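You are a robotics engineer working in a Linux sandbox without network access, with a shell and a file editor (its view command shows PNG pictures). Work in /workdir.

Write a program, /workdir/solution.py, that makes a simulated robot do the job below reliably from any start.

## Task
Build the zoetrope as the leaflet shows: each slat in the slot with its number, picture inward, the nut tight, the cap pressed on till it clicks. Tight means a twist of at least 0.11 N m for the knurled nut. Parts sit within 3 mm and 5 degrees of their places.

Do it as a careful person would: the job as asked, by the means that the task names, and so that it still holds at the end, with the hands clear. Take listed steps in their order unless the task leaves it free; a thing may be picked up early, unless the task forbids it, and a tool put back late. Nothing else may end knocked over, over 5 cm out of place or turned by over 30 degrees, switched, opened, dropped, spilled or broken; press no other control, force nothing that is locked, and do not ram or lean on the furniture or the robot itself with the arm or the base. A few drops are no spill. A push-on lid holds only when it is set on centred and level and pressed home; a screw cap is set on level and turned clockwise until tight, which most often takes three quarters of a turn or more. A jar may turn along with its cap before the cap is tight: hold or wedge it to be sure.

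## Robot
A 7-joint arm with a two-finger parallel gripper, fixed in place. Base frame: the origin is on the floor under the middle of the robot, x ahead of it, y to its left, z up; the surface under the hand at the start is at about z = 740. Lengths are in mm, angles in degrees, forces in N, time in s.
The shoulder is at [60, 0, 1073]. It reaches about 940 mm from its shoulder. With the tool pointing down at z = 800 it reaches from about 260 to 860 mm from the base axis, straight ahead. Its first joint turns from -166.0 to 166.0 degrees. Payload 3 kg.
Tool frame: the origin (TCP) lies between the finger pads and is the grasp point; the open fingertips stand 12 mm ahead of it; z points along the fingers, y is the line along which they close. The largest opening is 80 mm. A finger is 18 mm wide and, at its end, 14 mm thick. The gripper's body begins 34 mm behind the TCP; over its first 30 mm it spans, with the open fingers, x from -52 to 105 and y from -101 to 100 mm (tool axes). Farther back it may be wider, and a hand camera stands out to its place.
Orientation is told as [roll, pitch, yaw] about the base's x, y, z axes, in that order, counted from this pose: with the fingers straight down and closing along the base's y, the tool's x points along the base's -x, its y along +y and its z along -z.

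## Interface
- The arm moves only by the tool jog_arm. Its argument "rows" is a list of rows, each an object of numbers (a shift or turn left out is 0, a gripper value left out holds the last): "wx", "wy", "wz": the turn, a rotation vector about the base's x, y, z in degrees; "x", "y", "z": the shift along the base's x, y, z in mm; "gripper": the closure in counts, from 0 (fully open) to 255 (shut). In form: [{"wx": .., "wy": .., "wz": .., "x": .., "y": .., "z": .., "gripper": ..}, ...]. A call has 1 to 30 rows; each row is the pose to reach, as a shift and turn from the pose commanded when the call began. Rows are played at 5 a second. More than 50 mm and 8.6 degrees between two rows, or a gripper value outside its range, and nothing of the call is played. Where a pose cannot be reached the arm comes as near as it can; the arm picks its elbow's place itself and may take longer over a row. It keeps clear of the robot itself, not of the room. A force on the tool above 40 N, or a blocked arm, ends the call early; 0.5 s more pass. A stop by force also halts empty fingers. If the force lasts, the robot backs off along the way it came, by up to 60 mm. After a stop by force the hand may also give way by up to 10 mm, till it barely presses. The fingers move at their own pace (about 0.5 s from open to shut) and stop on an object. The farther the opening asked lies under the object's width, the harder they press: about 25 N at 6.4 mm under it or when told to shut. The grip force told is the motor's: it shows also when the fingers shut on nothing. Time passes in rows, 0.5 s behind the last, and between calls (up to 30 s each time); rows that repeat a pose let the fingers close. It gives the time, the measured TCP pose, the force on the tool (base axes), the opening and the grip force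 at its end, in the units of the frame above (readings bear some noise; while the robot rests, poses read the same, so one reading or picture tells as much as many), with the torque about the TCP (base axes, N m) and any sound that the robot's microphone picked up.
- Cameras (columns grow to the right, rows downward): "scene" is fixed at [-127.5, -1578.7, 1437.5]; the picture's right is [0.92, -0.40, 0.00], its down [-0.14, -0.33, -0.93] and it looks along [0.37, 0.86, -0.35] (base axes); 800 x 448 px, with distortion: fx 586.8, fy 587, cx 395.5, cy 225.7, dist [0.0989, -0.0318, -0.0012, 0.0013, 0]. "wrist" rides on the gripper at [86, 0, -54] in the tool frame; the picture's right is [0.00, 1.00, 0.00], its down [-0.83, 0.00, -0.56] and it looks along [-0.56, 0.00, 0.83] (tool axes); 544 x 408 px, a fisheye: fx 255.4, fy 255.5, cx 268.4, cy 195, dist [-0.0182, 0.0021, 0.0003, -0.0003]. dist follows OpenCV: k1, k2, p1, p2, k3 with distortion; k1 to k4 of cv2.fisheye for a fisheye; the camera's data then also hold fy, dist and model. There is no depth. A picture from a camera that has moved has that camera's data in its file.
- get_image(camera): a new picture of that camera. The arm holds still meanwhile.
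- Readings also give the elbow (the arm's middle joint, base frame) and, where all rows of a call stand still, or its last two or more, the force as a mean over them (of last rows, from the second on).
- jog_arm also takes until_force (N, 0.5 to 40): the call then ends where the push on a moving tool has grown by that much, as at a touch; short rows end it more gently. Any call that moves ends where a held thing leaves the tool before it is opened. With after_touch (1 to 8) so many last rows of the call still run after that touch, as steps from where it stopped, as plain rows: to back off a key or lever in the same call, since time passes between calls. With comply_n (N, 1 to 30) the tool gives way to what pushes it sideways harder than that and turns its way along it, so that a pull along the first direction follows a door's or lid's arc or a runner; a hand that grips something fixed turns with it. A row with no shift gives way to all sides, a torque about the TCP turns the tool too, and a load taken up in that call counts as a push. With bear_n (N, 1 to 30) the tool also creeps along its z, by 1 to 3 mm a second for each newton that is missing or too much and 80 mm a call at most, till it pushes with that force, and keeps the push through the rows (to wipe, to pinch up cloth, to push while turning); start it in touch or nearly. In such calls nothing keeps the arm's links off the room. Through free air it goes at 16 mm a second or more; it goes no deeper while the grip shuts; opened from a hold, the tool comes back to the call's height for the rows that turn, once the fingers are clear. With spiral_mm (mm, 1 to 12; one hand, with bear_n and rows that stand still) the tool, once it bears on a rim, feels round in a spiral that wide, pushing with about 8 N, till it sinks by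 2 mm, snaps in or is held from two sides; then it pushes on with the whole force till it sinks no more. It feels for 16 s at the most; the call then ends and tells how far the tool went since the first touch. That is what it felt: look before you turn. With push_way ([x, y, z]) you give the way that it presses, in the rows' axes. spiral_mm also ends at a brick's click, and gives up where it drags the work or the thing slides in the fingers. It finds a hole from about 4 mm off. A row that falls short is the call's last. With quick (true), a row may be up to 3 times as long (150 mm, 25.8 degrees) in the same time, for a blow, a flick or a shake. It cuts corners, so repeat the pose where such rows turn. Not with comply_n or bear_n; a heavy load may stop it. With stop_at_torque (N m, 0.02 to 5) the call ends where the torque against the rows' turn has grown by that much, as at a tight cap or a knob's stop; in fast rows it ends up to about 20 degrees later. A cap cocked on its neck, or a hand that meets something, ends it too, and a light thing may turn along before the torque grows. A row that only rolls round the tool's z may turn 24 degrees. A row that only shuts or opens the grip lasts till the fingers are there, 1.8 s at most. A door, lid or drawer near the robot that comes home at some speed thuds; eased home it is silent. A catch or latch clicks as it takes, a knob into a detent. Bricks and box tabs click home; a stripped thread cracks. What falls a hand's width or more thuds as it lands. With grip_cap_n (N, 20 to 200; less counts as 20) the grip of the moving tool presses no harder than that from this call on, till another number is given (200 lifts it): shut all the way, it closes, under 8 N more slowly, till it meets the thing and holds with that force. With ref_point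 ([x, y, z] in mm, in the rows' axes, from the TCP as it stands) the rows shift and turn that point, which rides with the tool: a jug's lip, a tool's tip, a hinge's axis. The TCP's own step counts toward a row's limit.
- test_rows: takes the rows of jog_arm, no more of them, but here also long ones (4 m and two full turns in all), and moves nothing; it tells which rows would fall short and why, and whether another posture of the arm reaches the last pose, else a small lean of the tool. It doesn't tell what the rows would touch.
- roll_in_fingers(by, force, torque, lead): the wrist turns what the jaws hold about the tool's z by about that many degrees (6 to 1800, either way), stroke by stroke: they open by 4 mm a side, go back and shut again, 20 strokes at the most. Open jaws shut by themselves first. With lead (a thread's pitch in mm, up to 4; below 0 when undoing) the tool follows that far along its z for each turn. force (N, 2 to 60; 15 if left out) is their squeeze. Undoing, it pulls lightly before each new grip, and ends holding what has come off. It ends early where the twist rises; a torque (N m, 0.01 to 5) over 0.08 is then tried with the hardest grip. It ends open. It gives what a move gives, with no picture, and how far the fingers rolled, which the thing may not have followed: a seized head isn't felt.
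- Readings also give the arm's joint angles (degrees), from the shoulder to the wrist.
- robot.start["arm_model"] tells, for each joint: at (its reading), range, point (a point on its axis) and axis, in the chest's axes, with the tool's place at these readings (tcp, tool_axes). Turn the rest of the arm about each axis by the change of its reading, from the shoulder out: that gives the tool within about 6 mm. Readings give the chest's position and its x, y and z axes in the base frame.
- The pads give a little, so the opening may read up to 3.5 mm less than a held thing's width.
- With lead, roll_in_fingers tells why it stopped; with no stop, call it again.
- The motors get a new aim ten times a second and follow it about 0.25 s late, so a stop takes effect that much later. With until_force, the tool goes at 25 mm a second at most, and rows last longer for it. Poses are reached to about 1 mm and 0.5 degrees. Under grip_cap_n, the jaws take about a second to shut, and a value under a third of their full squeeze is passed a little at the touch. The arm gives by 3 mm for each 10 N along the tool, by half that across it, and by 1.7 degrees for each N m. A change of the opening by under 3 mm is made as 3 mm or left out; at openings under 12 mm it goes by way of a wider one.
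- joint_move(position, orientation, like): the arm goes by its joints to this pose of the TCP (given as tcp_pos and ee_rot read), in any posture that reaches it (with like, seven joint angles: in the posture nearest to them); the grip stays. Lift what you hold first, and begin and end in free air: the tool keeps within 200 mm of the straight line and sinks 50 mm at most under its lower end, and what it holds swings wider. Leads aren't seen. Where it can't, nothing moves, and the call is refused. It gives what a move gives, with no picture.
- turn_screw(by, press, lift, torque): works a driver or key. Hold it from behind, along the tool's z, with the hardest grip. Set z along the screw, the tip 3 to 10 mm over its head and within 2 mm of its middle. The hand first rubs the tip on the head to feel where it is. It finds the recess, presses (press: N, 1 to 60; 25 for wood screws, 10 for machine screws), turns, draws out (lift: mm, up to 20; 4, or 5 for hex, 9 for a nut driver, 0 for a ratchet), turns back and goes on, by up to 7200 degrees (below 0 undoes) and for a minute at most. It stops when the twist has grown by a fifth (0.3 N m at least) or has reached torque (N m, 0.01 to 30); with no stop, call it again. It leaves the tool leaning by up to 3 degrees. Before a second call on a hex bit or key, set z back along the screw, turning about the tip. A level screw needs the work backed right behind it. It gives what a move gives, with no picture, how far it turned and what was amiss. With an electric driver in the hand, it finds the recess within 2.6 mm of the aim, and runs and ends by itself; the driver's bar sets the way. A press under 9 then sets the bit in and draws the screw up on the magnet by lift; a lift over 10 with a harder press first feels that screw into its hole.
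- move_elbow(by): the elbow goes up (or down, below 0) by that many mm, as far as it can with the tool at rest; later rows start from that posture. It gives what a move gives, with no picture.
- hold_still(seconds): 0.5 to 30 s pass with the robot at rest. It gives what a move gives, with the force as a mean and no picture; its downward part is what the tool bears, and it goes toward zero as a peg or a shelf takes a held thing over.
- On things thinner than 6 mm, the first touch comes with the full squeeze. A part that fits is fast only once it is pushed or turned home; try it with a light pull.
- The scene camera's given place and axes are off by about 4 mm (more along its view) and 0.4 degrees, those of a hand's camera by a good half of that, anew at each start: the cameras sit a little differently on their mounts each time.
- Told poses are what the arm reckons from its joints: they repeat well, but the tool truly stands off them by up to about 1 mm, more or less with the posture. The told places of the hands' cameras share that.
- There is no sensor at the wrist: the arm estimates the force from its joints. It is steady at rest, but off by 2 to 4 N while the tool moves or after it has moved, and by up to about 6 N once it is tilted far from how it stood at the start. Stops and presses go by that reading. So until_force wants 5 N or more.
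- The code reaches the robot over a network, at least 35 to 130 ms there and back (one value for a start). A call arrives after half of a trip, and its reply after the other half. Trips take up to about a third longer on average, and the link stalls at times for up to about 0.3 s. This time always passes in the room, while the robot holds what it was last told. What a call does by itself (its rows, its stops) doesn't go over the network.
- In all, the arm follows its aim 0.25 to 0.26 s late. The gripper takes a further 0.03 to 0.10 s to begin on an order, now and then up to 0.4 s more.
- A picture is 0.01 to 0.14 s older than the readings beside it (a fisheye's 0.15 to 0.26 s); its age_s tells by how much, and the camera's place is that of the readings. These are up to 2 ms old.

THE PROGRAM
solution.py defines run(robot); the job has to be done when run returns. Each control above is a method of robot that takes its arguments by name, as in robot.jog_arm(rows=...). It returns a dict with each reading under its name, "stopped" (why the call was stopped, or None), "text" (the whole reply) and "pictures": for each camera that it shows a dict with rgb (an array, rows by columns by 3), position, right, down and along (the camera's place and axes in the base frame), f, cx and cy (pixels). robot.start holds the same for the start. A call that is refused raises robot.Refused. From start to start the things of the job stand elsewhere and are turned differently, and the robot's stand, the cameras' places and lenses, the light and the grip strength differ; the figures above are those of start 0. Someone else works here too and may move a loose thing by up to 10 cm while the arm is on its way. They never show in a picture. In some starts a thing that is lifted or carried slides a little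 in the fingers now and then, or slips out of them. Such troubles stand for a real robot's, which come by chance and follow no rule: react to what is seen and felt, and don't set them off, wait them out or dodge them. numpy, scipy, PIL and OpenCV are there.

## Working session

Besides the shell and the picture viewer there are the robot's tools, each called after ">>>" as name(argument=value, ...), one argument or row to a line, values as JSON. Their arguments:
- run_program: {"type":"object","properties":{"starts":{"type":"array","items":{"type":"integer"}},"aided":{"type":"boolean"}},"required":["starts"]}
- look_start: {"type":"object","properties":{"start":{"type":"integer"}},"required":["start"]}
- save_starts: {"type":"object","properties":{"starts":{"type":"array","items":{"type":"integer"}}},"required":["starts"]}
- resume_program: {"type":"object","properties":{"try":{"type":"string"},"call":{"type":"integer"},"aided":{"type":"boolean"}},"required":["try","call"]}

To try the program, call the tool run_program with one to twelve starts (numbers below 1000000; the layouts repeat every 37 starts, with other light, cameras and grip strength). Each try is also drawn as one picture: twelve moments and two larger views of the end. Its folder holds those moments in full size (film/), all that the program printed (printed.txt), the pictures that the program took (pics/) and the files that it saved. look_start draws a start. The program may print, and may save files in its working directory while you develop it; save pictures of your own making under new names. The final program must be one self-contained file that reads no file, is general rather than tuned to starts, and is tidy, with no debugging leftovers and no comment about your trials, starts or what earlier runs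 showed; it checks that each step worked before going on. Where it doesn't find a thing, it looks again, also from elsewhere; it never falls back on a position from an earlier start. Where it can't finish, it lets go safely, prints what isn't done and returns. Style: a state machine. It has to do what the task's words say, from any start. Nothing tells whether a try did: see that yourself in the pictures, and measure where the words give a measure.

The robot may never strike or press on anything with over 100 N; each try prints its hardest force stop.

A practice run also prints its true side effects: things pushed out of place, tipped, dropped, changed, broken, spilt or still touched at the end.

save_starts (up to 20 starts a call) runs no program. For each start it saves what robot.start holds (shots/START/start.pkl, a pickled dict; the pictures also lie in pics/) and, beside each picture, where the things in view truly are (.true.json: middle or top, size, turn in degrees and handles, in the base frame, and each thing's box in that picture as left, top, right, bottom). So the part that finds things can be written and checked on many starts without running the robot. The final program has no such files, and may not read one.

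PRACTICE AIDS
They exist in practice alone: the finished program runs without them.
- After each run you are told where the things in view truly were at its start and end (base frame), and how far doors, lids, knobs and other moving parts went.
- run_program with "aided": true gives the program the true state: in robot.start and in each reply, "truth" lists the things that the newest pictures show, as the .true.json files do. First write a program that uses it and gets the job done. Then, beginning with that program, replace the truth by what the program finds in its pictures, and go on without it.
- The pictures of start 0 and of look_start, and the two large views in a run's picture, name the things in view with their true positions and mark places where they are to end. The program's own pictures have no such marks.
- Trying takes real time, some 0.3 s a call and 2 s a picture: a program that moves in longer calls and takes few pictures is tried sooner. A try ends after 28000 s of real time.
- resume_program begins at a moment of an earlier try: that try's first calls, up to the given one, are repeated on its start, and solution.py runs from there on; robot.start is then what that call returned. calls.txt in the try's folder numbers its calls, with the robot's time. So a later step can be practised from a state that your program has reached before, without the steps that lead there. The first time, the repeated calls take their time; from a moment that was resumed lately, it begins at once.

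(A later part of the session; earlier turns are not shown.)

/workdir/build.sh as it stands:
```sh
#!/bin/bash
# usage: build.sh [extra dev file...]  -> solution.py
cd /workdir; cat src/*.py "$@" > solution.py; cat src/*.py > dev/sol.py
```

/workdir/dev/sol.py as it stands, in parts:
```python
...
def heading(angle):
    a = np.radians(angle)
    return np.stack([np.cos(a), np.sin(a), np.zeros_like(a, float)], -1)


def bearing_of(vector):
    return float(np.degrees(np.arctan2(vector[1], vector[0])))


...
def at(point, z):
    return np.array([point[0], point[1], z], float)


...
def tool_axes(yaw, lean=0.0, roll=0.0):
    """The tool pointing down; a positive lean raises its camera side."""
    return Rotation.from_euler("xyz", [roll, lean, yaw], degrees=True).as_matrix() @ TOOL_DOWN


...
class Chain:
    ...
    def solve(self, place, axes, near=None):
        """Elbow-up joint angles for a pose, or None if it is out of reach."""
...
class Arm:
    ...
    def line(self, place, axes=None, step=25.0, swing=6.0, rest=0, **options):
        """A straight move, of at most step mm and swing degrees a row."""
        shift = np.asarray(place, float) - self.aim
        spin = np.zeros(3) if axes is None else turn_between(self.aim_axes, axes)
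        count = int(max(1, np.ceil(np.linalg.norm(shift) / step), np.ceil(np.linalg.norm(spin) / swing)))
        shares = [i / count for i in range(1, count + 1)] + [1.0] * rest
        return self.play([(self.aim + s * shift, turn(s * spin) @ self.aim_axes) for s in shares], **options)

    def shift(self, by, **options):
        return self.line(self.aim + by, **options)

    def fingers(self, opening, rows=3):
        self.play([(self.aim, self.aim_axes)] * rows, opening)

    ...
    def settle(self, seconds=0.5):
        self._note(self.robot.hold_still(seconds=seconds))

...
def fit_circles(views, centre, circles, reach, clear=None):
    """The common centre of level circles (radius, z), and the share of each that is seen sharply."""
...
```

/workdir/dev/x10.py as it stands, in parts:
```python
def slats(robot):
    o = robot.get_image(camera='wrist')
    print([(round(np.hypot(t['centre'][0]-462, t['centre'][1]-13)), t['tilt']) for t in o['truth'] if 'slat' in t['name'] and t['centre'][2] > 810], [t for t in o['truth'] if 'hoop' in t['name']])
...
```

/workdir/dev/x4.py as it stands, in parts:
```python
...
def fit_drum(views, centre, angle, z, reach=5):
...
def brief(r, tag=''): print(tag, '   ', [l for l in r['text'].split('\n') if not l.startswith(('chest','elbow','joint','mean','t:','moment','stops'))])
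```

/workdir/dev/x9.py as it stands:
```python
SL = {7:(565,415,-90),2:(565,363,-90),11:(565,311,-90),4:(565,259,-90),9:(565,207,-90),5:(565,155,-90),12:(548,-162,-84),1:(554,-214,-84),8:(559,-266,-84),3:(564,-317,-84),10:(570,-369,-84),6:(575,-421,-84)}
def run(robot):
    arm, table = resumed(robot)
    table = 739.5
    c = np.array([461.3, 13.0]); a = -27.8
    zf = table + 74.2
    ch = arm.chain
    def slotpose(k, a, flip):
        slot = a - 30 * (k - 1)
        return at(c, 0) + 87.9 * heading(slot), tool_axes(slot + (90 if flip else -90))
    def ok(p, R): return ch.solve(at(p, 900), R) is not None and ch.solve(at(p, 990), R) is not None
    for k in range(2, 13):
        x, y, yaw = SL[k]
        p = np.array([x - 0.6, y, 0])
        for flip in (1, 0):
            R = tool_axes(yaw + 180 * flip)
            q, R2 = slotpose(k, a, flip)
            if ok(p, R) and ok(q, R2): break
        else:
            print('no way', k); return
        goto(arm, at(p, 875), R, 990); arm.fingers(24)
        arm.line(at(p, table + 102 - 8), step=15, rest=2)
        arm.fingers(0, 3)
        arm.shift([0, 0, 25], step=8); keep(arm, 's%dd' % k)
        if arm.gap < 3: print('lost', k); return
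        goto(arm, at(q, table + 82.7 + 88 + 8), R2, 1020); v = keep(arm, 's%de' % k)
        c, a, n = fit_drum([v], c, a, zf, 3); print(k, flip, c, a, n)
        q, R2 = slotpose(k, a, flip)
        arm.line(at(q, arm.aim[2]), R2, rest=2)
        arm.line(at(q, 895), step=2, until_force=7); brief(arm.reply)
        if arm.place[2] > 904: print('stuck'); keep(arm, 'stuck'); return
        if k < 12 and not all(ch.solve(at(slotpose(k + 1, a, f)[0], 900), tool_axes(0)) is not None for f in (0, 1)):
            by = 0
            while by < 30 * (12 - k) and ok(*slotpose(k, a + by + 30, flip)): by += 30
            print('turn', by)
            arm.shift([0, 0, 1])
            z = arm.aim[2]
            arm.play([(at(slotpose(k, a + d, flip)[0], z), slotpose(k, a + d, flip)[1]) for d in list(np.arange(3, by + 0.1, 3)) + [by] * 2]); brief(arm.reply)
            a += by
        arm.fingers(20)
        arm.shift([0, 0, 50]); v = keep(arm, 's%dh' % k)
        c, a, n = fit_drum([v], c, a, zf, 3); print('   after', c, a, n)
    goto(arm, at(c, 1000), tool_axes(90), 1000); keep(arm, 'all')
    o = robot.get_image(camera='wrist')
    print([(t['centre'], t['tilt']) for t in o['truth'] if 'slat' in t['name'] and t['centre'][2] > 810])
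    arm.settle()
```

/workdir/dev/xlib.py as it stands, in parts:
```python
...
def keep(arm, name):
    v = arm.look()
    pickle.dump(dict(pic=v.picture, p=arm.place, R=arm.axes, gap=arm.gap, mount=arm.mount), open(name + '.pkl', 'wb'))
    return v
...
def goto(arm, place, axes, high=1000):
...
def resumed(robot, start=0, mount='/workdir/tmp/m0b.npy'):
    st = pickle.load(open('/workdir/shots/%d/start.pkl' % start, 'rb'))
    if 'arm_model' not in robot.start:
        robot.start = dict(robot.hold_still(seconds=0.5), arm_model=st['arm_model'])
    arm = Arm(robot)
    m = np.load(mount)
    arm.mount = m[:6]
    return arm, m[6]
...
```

View /workdir/tmp/a.png

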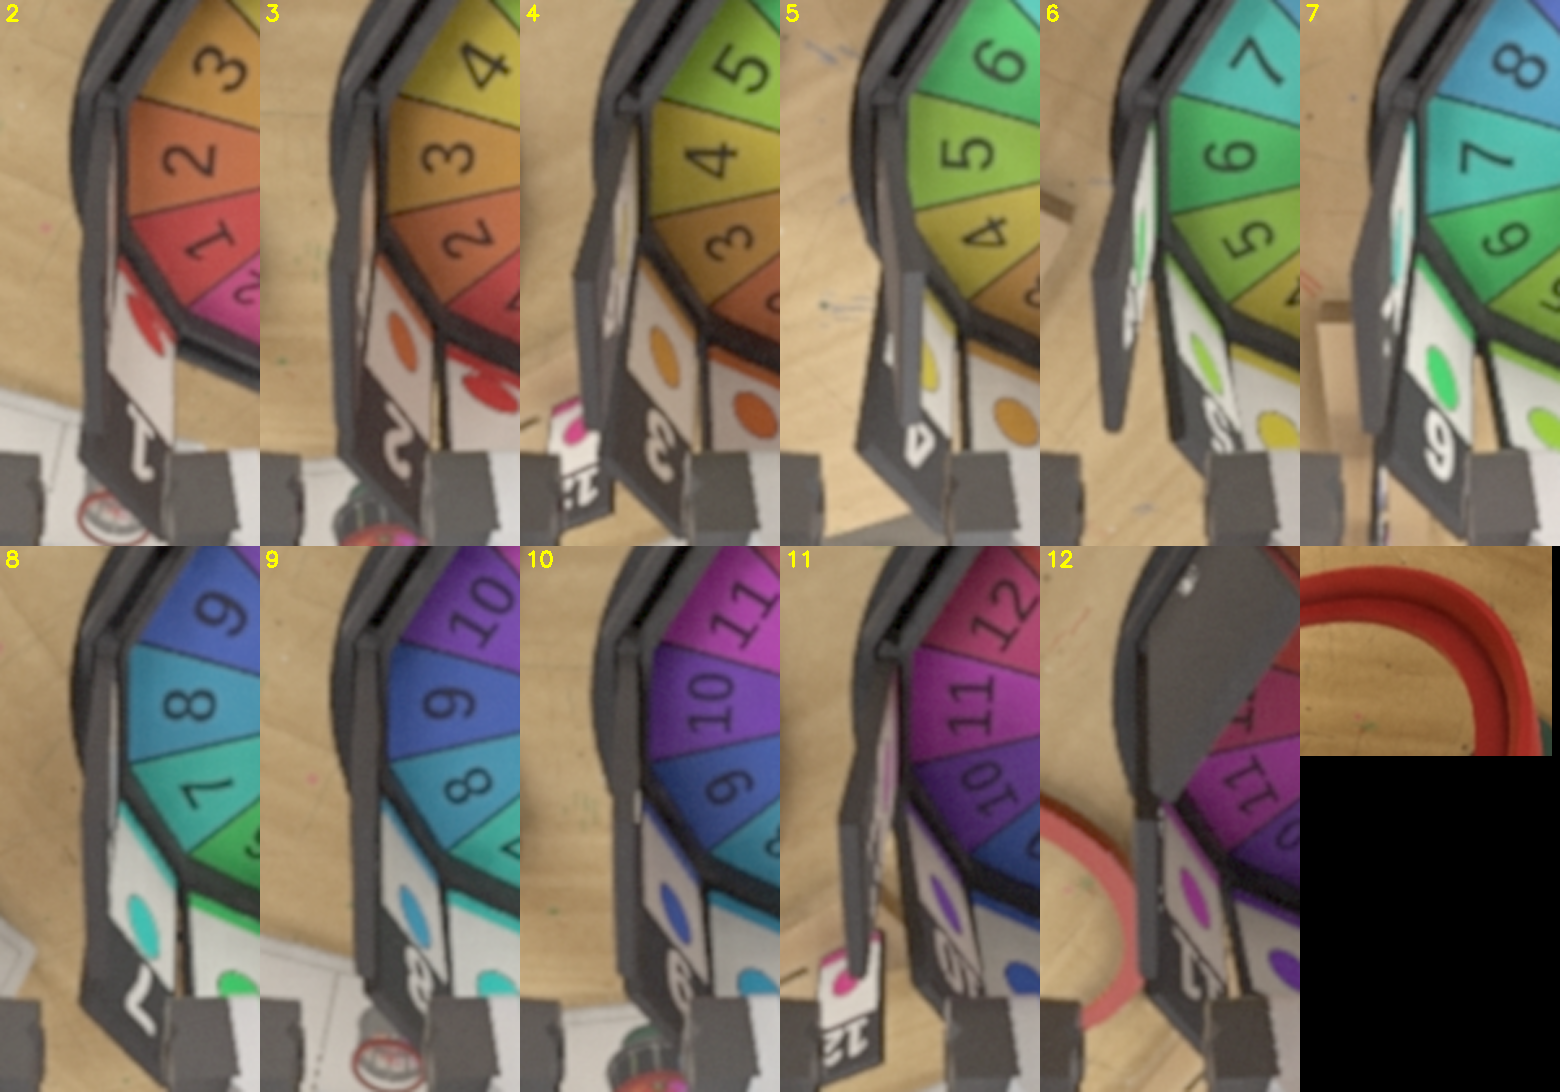

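View /workdir/tmp/b.png

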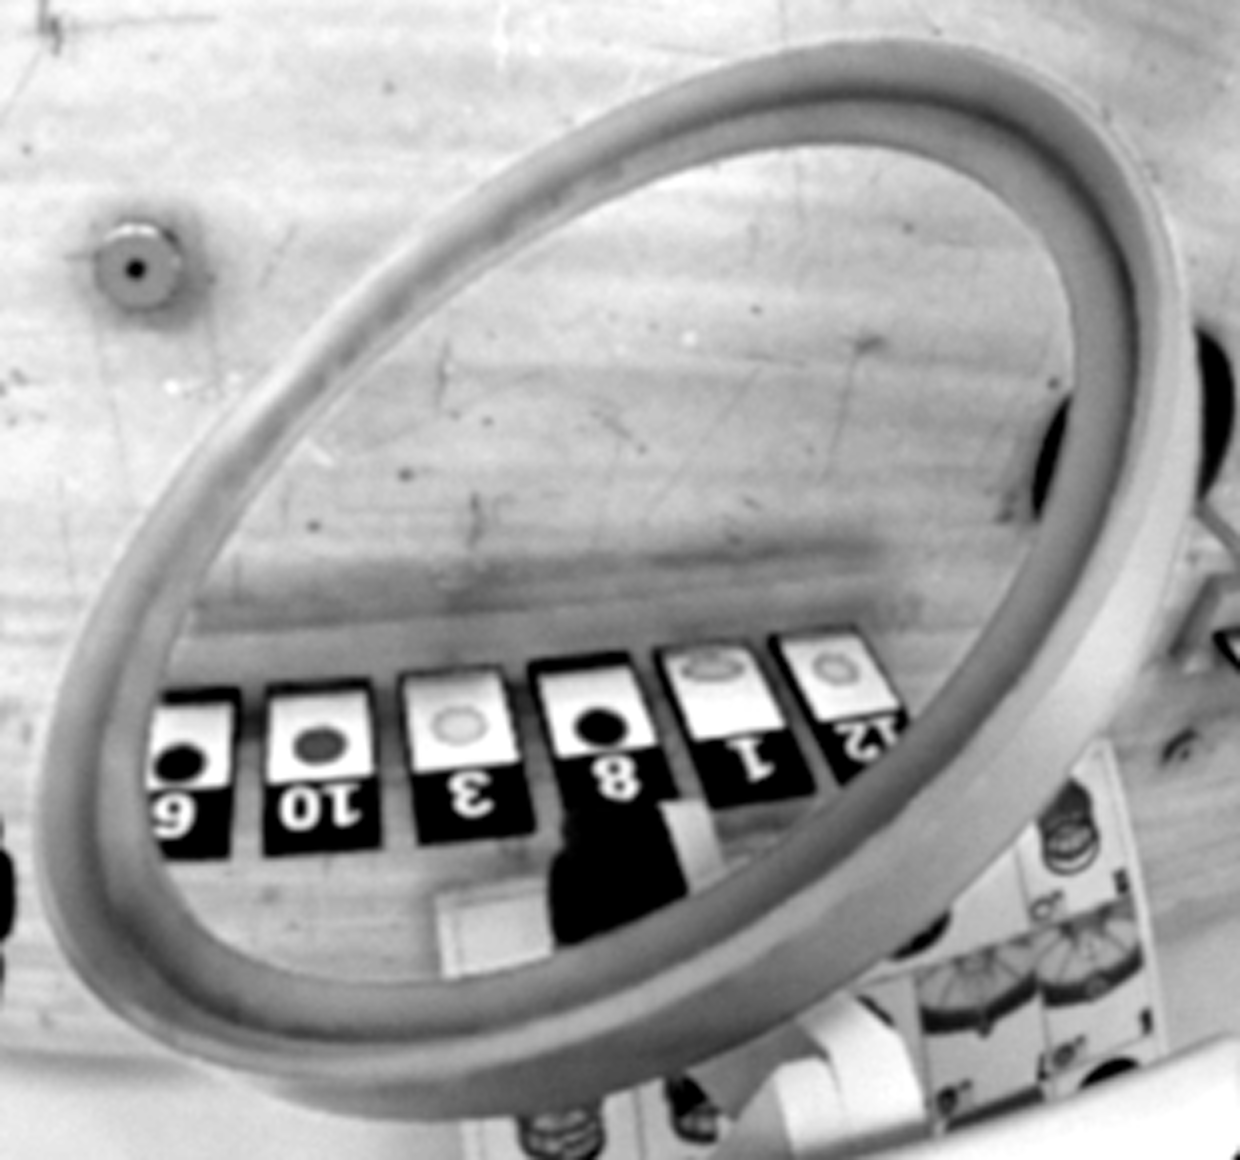

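```bash
cd /workdir
python3 - <<'EOF'
s=open('dev/x9.py').read()
s=s.replace("c = np.array([461.3, 13.0]); a = -27.8","c = np.array([461.6, 12.8]); a = -28.2").replace("range(2, 13)","range(1, 13)")
s=s.replace("arm.line(at(q, 895), step=2, until_force=7); brief(arm.reply)","arm.line(at(q, 905), step=2, until_force=7); arm.line(at(q, 902.2), step=1, rest=3); print('   at', arm.place, arm.force)")
s=s.replace("            arm.shift([0, 0, 1])\n","")
s=s.replace("print('   after', c, a, n)","slats(robot, c, a)").replace("print(k, flip, c, a, n)","print(k, end=' ')")
s=s.replace("def run(robot):","""def slats(robot, c, a):
    o = robot.get_image(camera='wrist')
    L = [(int(round((a - bearing_of(np.array(t['centre'][:2]) - c)) / 30)) % 12 + 1, round(np.hypot(t['centre'][0]-462.3, t['centre'][1]-12.7)), t['tilt']) for t in o['truth'] if 'slat' in t['name'] and t['centre'][2] > 810]
    print('      ', ' '.join('%d:%d/%d' % x for x in sorted(L)), [t['tilt'] for t in o['truth'] if 'disk' in t['name']])
def run(robot):""")
open('dev/x12.py','w').write(s)
EOF
./build.sh dev/xlib.py dev/x4.py dev/x12.py
```

```text
(no output)
```

>>> resume_program(
  try="runs/022_start0",
  call=300,
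  aided=true,
)

```text
start 0: the program ran to its end; ended at 827 s after 273 calls; force stops 0; side effects: none; picture: runs/028_start0/film.png
truly, at the start (base frame, mm): iron foot middle [463.0, 12.0, 809.0], turned 15.0 degrees; wooden column middle [498.0, 369.0, 758.0], turned -89.0 degrees; thrust bearing middle [677.0, 202.0, 745.0], turned 76.0 degrees; slotted drum disk middle [396.0, 229.0, 757.0], turned -88.0 degrees; nylon collar middle [635.0, -464.0, 744.0], turned -85.0 degrees; picture slat middle [554.0, -214.0, 794.0], turned -84.0 degrees; picture slat middle [565.0, 363.0, 794.0], turned -90.0 degrees; picture slat middle [564.0, -317.0, 794.0], turned -84.0 degrees; picture slat middle [565.0, 259.0, 794.0], turned -90.0 degrees; picture slat middle [565.0, 155.0, 794.0], turned -90.0 degrees; picture slat middle [575.0, -421.0, 794.0], turned -84.0 degrees; picture slat middle [565.0, 415.0, 794.0], turned -90.0 degrees; picture slat middle [559.0, -266.0, 794.0], turned -84.0 degrees; picture slat middle [565.0, 207.0, 794.0], turned -90.0 degrees; picture slat middle [570.0, -369.0, 794.0], turned -84.0 degrees; picture slat middle [565.0, 311.0, 794.0], turned -90.0 degrees
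truly, at the end (base frame, mm): iron foot middle [462.0, 13.0, 809.0], turned 15.0 degrees; wooden column middle [462.0, 13.0, 780.0], turned -179.0 degrees; slotted drum disk middle [462.0, 13.0, 825.0], turned 88.0 degrees; nylon collar middle [462.0, 13.0, 846.0], turned 116.0 degrees; picture slat middle [371.0, 16.0, 862.0], turned 88.0 degrees; picture slat middle [384.0, 61.0, 862.0], turned 58.0 degrees; picture slat middle [419.0, 93.0, 862.0], turned 28.0 degrees; picture slat middle [465.0, 104.0, 862.0], turned -2.0 degrees; picture slat middle [508.0, 88.0, 862.0], turned -32.0 degrees; picture slat middle [539.0, 55.0, 862.0], turned -62.0 degrees; picture slat middle [553.0, 10.0, 862.0], turned -92.0 degrees; picture slat middle [536.0, -33.0, 862.0], turned -122.0 degrees; picture slat middle [503.0, -64.0, 862.0], turned -152.0 degrees; picture slat middle [459.0, -75.0, 862.0], turned 179.0 degrees; picture slat middle [415.0, -62.0, 862.0], turned 148.0 degrees; picture slat middle [384.0, -29.0, 862.0], turned 119.0 degrees
1    at [539.5 -29.1 902.1] [-1.7  1.3  0.7]
       1:91/4 [0]
2    at [507.8 -61.8 902.2] [-1.2  2.1  1. ]
       1:86/1 2:87/0 [0]
3    at [463.6 -75.1 902.6] [-0.5  0.7  1.9]
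       1:91/4 2:91/4 3:88/0 [0]
4    at [418.2 -62.9 902.1] [-0.6  0.9 -0.6]
       1:91/5 2:91/5 3:92/5 4:91/5 [1]
5    at [385.2 -29.8 902.8] [0.4 1.1 0.4]
turn 210
     ['tcp_pos: [505.8, 89.6, 902.8]', 'ee_rot: [-0.2, 0.1, 149.4]', 'wrist_force: [0.5, 0.6, -1.3]', 'finger_gap: 4.9', 'grasp_force: 25.1']
       1:91/4 2:92/4 3:91/4 4:91/4 5:88/0 [0]
6    at [538.1  56.8 902.4] [-0.9  1.   0. ]
       1:91/4 2:92/5 3:91/5 4:91/5 5:88/0 6:88/0 [0]
7    at [549.6  12.1 902.5] [-0.3  0.7  0.2]
       1:91/4 2:92/5 3:92/5 4:91/5 5:88/0 6:88/0 7:91/4 [0]
8    at [537.7 -31.5 902.4] [-0.6  1.3  0.4]
       1:91/4 2:92/4 3:91/4 4:91/4 5:88/1 6:87/0 7:91/4 8:87/0 [0]
9    at [505.3 -63.5 902.4] [-1.   0.7 -0.3]
       1:91/4 2:92/4 3:91/4 4:91/4 5:88/0 6:87/0 7:91/4 8:87/0 9:87/0 [0]
10    at [460.7 -75.1 902.5] [-0.7  1.6  0.5]
       1:91/4 2:92/4 3:92/4 4:91/4 5:88/0 6:87/0 7:91/4 8:87/0 9:88/0 10:88/0 [0]
11    at [416.2 -62.5 901.4] [-1.2  1.   0. ]
       1:91/4 2:92/4 3:92/4 4:91/4 5:88/0 6:88/0 7:91/4 8:87/0 9:87/0 10:88/0 11:88/0 [0]
12    at [384.5 -29.1 901.5] [-0.4  1.2  0. ]
       1:91/4 2:92/4 3:91/4 4:91/4 5:88/0 6:88/0 7:91/4 8:87/0 9:87/0 10:88/0 11:88/0 12:89/0 [0]
[([371.0, 16.0, 862.0], 4), ([384.0, 61.0, 862.0], 4), ([419.0, 93.0, 862.0], 4), ([465.0, 104.0, 862.0], 4), ([508.0, 88.0, 862.0], 0), ([539.0, 55.0, 862.0], 0), ([553.0, 10.0, 862.0], 4), ([536.0, -33.0, 862.0], 0), ([503.0, -64.0, 862.0], 0), ([459.0, -75.0, 862.0], 0), ([415.0, -62.0, 862.0], 0), ([384.0, -29.0, 862.0], 0)]
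```

```bash
cd /workdir && tail -1 runs/028_start0/calls.txt && cat >> dev/x4.py <<'EOF'
def slats(robot, c, a):
    o = robot.get_image(camera='wrist')
    L = [(int(round((a - bearing_of(np.array(t['centre'][:2]) - c)) / 30)) % 12 + 1, round(np.hypot(t['centre'][0]-462.3, t['centre'][1]-12.7)), t['tilt']) for t in o['truth'] if 'slat' in t['name'] and t['centre'][2] > 810]
    print('      ', ' '.join('%d:%d/%d' % x for x in sorted(L)), [t['tilt'] for t in o['truth'] if 'disk' in t['name']])
    return L
EOF
cat > dev/x13.py <<'EOF'
def run(robot):
    arm, table = resumed(robot)
    table = 739.5
    c = np.array([461.4, 13.0]); a = 178
    zf = table + 74.2
    ch = arm.chain
    v = keep(arm, 'a'); c, a, n = fit_drum([v], c, a, zf, 3); print(c, a, n)
    L = slats(robot, c, a)
    def slotpose(k, a, flip):
        slot = a - 30 * (k - 1)
        return at(c, 0) + 87.9 * heading(slot), tool_axes(slot + (90 if flip else -90))
    def ok(p, R): return ch.solve(at(p, 900), R) is not None and ch.solve(at(p, 990), R) is not None
    for k in [7, 4, 3, 2, 1]:
        for flip in (1, 0):
            q, R = slotpose(k, a, flip)
            if ok(q, R): break
        else:
            print('no reach', k); 
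            q, R = slotpose(k, a, 1)
            if 0: continue
        if ok(q, R): goto(arm, at(q, 935), R, 950)
        else: arm.line(at(q, 950), R); brief(arm.reply)
        arm.fingers(26); keep(arm, 'b%d' % k)
        arm.line(at(q, 908), step=10, rest=2)
        arm.fingers(8, 6); brief(arm.reply)
        arm.fingers(22)
        arm.shift([0, 0, 30]); keep(arm, 'c%d' % k); slats(robot, c, a)
    goto(arm, at(c, 1000), tool_axes(90), 1000); keep(arm, 'all'); slats(robot, c, a)
    h = np.array([383.7, -222.8])
    d = a + 15 + 180
    R = tool_axes(d - 90)
    goto(arm, at(at(h, 0) + 92 * heading(d), 800), R, 1000); arm.fingers(36)
    arm.line(at(arm.aim, table + 14), step=10, rest=2)
    arm.fingers(0)
    arm.shift([0, 0, 30], step=10)
    goto(arm, at(at(c, 0) + 92 * heading(d), 931), R, 980); v = keep(arm, 'h4')
    print(fit_circles([v], c, [(99.5, 931), (84, 931)], 4))
    for j in range(14):
        arm.shift([0, 0, -2], rest=2); print(arm.place, arm.force)
        if j % 2: keep(arm, 'j%d' % j); slats(robot, c, a)
        if arm.force[2] > 3: break
    keep(arm, 'h5')
    arm.fingers(24); arm.shift([0, 0, 40]); keep(arm, 'h6'); slats(robot, c, a)
    goto(arm, at(c, 1000), tool_axes(90), 1000); keep(arm, 'h7'); slats(robot, c, a)
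    arm.settle()
EOF
./build.sh dev/xlib.py dev/x4.py dev/x13.py
```

```text
573 827.0 s hold_still
```

>>> resume_program(
  try="runs/028_start0",
  call=573,
  aided=true,
)

```text
start 0: the program ran to its end; ended at 966 s after 129 calls; force stops 4, the hardest at 58 N; side effects: none; picture: runs/029_start0/film.png
truly, at the start (base frame, mm): iron foot middle [463.0, 12.0, 809.0], turned 15.0 degrees; wooden column middle [498.0, 369.0, 758.0], turned -89.0 degrees; thrust bearing middle [677.0, 202.0, 745.0], turned 76.0 degrees; slotted drum disk middle [396.0, 229.0, 757.0], turned -88.0 degrees; nylon collar middle [635.0, -464.0, 744.0], turned -85.0 degrees; picture slat middle [554.0, -214.0, 794.0], turned -84.0 degrees; picture slat middle [565.0, 363.0, 794.0], turned -90.0 degrees; picture slat middle [564.0, -317.0, 794.0], turned -84.0 degrees; picture slat middle [565.0, 259.0, 794.0], turned -90.0 degrees; picture slat middle [565.0, 155.0, 794.0], turned -90.0 degrees; picture slat middle [575.0, -421.0, 794.0], turned -84.0 degrees; picture slat middle [565.0, 415.0, 794.0], turned -90.0 degrees; picture slat middle [559.0, -266.0, 794.0], turned -84.0 degrees; picture slat middle [565.0, 207.0, 794.0], turned -90.0 degrees; picture slat middle [570.0, -369.0, 794.0], turned -84.0 degrees; picture slat middle [565.0, 311.0, 794.0], turned -90.0 degrees
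truly, at the end (base frame, mm): iron foot middle [488.0, 15.0, 809.0], turned 0.0 degrees; wooden column middle [488.0, 15.0, 780.0], turned 165.0 degrees; slotted drum disk middle [488.0, 15.0, 825.0], turned 99.0 degrees; nylon collar middle [488.0, 15.0, 846.0], turned 116.0 degrees; picture slat middle [377.0, -13.0, 865.0], turned 106.0 degrees; picture slat middle [302.0, 20.0, 742.0], turned -35.0 degrees; picture slat middle [455.0, -13.0, 816.0], turned 46.0 degrees; picture slat middle [636.0, 285.0, 742.0], turned -91.0 degrees; picture slat middle [528.0, 23.0, 835.0], turned -141.0 degrees; picture slat middle [503.0, 167.0, 742.0], turned 77.0 degrees; picture slat middle [556.0, 238.0, 742.0], turned -154.0 degrees; picture slat middle [535.0, 42.0, 824.0], turned -156.0 degrees; picture slat middle [558.0, -14.0, 834.0], turned -35.0 degrees; picture slat middle [541.0, -64.0, 828.0], turned 122.0 degrees; picture slat middle [394.0, -12.0, 750.0], turned -121.0 degrees; picture slat middle [553.0, -162.0, 794.0], turned -84.0 degrees
   11.28] 177.96602540757078 14
       6:78/88 7:67/81 7:99/89 8:110/90 10:27/90 12:89/35 [0]
     ['tcp_pos: [549.7, 8.0, 908.1]', 'ee_rot: [0.0, -0.1, 87.9]', 'wrist_force: [0.5, 0.5, 0.0]', 'finger_gap: 8.1', 'grasp_force: 0.0']
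       6:78/88 7:67/81 7:99/89 8:110/90 10:27/90 12:89/35 [0]
     ['tcp_pos: [465.2, 99.0, 908.5]', 'ee_rot: [-0.1, -0.2, 178.0]', 'wrist_force: [0.1, 2.0, 0.5]', 'finger_gap: 8.1', 'grasp_force: 0.0']
       6:78/88 7:67/81 7:99/89 8:110/90 10:27/90 12:89/35 [0]
     ['tcp_pos: [421.1, 89.3, 907.9]', 'ee_rot: [-0.1, 0.1, -152.2]', 'wrist_force: [-0.1, 0.0, -0.1]', 'finger_gap: 8.1', 'grasp_force: 0.1']
       6:78/88 7:67/81 7:99/89 8:110/90 10:27/90 12:89/35 [0]
     ['tcp_pos: [387.1, 58.2, 908.3]', 'ee_rot: [-0.2, -0.1, 57.7]', 'wrist_force: [0.9, 1.9, -0.1]', 'finger_gap: 8.1', 'grasp_force: 0.0']
       6:78/88 7:67/81 7:99/89 8:110/90 10:27/90 12:89/35 [0]
no reach 1
     ['tcp_pos: [374.1, 14.6, 950.0]', 'ee_rot: [0.2, 0.1, -92.0]', 'wrist_force: [-1.0, 2.3, -1.0]', 'finger_gap: 22.1', 'grasp_force: 0.0']
     ['tcp_pos: [373.7, 14.5, 908.2]', 'ee_rot: [0.2, 0.2, -92.1]', 'wrist_force: [-1.0, 2.2, -0.2]', 'finger_gap: 8.1', 'grasp_force: 0.1']
       6:78/88 7:67/81 7:99/89 8:110/90 10:27/90 12:89/35 [0]
       6:78/88 7:67/81 7:99/89 8:110/90 10:27/90 12:89/35 [0]
(array([465.19,   8.39]), [np.float64(0.2222222222222222), np.float64(0.25)], array([ 0.02, -0.01]))
[551.5  32.2 929.2] [-1.3  2.1 -0.1]
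[551.5  32.1 927.3] [-0.7  2.1  1.3]
       6:78/88 7:67/81 7:99/89 8:110/90 10:27/90 12:89/35 [0]
[551.6  32.1 925.3] [-0.1  1.  -0.9]
[551.5  32.3 923.4] [-0.8  1.   1.1]
       6:78/88 7:67/81 7:99/89 8:110/90 10:27/90 12:89/35 [0]
[551.6  32.3 921.2] [-1.   1.4 -0.4]
[551.6  32.3 919.4] [-1.2  1.7 -0.5]
       6:78/88 7:67/81 7:99/89 8:110/90 10:27/90 12:89/35 [0]
[551.5  32.3 917.2] [-0.8  0.8 -0.5]
[551.6  32.5 915.3] [-1.1  1.  -0.2]
       6:78/88 7:67/81 7:99/89 8:110/90 10:27/90 12:89/35 [0]
[551.4  32.2 913.2] [-0.8  1.  -0.1]
[551.7  32.3 911.4] [-1.3  2.1 -0.3]
       6:78/88 7:67/81 7:99/89 8:110/90 10:27/90 12:89/35 [0]
[551.6  32.4 909.3] [-0.4  1.3  0.6]
[551.7  32.4 907.4] [-0.8  0.6  0.1]
       6:78/88 7:67/81 7:99/89 8:110/90 10:27/90 12:89/35 [0]
[551.5  32.4 905.4] [-0.2  0.7  0.4]
[551.4  32.4 903.7] [-0.9  1.3  0.3]
       6:78/88 7:67/81 7:99/89 8:110/90 10:27/90 12:89/35 [0]
       6:78/88 7:67/81 7:99/89 8:110/90 10:27/90 12:89/35 [0]
       6:78/88 7:67/81 7:99/89 8:110/90 10:27/90 12:89/35 [0]
```

```bash
cd /workdir && ls && cat build.sh && wc -l src/* dev/*.py && cat src/10_head.py src/15_kit.py src/20_view.py
```

```text
build.sh
data
dev
pics
runs
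shots
solution.py
src
start0
t1.py
tmp
tools_montage.py
#!/bin/bash
# usage: build.sh [extra dev file...]  -> solution.py
cd /workdir; cat src/*.py "$@" > solution.py; cat src/*.py > dev/sol.py
   60 src/10_head.py
    1 src/15_kit.py
   74 src/20_view.py
  137 src/30_arm.py
   72 src/40_calib.py
   62 src/50_edges.py
   32 dev/base.py
   74 dev/cal.py
   10 dev/e1.py
   38 dev/e2.py
   33 dev/e3.py
   17 dev/m1.py
   13 dev/m2.py
   19 dev/m3.py
   27 dev/mos.py
   13 dev/pm.py
  406 dev/sol.py
   15 dev/truths.py
   37 dev/vu.py
   32 dev/x1.py
   27 dev/x10.py
   10 dev/x11.py
   49 dev/x12.py
   45 dev/x13.py
   23 dev/x2.py
   38 dev/x3.py
   45 dev/x4.py
   24 dev/x4r.py
   15 dev/x5.py
   14 dev/x6.py
   16 dev/x7.py
   33 dev/x8.py
   46 dev/x9.py
   36 dev/xlib.py
 1593 total
"""Builds the zoetrope of the leaflet, guided by the wrist camera alone.

Order: column, bearing, disk, collar, nut, cap, slats 1 to 12, hoop.
Lengths are in mm and angles in degrees, in the robot's base frame.
"""
from dataclasses import dataclass

import cv2
import numpy as np
from scipy.optimize import least_squares, linear_sum_assignment
from scipy.spatial.transform import Rotation

UP = np.array([0.0, 0.0, 1.0])
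TOOL_DOWN = np.diag([-1.0, 1.0, -1.0])


class Setback(Exception):
    """A step did not work out and may be tried again."""


class GiveUp(Exception):
    """The job cannot be finished."""


# ---------------------------------------------------------------- geometry

def turn(vector):
    return Rotation.from_rotvec(vector, degrees=True).as_matrix()


def turn_between(start, end):
    return Rotation.from_matrix(end @ start.T).as_rotvec(degrees=True)


def heading(angle):
    a = np.radians(angle)
    return np.stack([np.cos(a), np.sin(a), np.zeros_like(a, float)], -1)


def bearing_of(vector):
    return float(np.degrees(np.arctan2(vector[1], vector[0])))


def wrap(angle, period=360.0):
    return (angle + period / 2) % period - period / 2


def at(point, z):
    return np.array([point[0], point[1], z], float)


def apart(a, b):
    return float(np.hypot(a[0] - b[0], a[1] - b[1]))


def tool_axes(yaw, lean=0.0, roll=0.0):
    """The tool pointing down; a positive lean raises its camera side."""
    return Rotation.from_euler("xyz", [roll, lean, yaw], degrees=True).as_matrix() @ TOOL_DOWN


DISK_FLOOR = 6.2
# ---------------------------------------------------------------- pictures

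class View:
    """A fisheye picture of the wrist camera, with the mount's error taken out."""

    def __init__(self, picture, mount, gap=80.0):
        self.picture = picture
        self.gap = gap
        axes = np.stack([picture["right"], picture["down"], picture["along"]], 1)
        self.origin = np.asarray(picture["position"], float) + axes @ mount[:3]
        self.axes = axes @ turn(mount[3:6])
        self.focal = np.array([picture["f"], picture["fy"]])
        self.middle = np.array([picture["cx"], picture["cy"]])
        self._rgb = None

    @property
    def rgb(self):
        if self._rgb is None:
            self._rgb = self.picture["rgb"].astype(np.float32)
        return self._rgb

    def _stretch(self, angle):
        k, s = self.picture["dist"], angle * angle
        return 1 + s * (k[0] + s * (k[1] + s * (k[2] + s * k[3])))

    def pixels(self, points):
        local = (np.asarray(points, float) - self.origin) @ self.axes
        off = np.hypot(local[..., 0], local[..., 1]) + 1e-9
        angle = np.arctan2(off, local[..., 2])
        return self.middle + self.focal * local[..., :2] * (angle * self._stretch(angle) / off)[..., None]

    def rays(self, pixels):
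        flat = (np.asarray(pixels, float) - self.middle) / self.focal
        bent = np.hypot(flat[..., 0], flat[..., 1]) + 1e-12
        angle = bent
        for _ in range(5):
            angle = bent / self._stretch(angle)
        local = np.concatenate([flat * (np.sin(angle) / bent)[..., None], np.cos(angle)[..., None]], -1)
        return local @ self.axes.T

    def on_level(self, pixels, z):
        rays = self.rays(pixels)
        return self.origin + rays * ((z - self.origin[2]) / rays[..., 2])[..., None]

    def shows(self, pixels):
        """Which pixels look past the lens's rim, the palm and the fingers."""
        x, y = np.moveaxis((pixels - self.middle) / self.focal, -1, 0)
        pad = self.gap / 2 / 104
        finger = (y > 0.19) & (abs(x) > pad - 0.085) & (abs(x) < pad + 0.23 + 1.0 * (y - 0.19))
        palm = y > 0.58 - 0.2 * x * x
        rows, columns = self.picture["rgb"].shape[:2]
        inside = ((pixels > 2) & (pixels < [columns - 3, rows - 3])).all(-1) & (np.hypot(x, y) < 1.0)
        return inside & ~finger & ~palm

    def sample(self, points, image=None):
        """The colours at these points, and which of them are in sight."""
        pixels = self.pixels(points)
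        grid = pixels.astype(np.float32).reshape(-1, pixels.shape[-2], 2)
        image = self.rgb if image is None else image
        values = cv2.remap(image, grid, None, cv2.INTER_LINEAR, borderMode=cv2.BORDER_REPLICATE)
        return values.reshape(pixels.shape[:-1] + image.shape[2:]), self.shows(pixels)


def level_grid(centre, z, half, step):
    """Points of a level square; rows run along x and columns along y."""
    ticks = np.arange(-round(half / step), round(half / step) + 1) * step
    x, y = np.meshgrid(centre[0] + ticks, centre[1] + ticks, indexing="ij")
    return np.stack([x, y, np.full_like(x, z, float)], -1)


def blur(image, sigma):
    return cv2.GaussianBlur(image, (0, 0), sigma)
```

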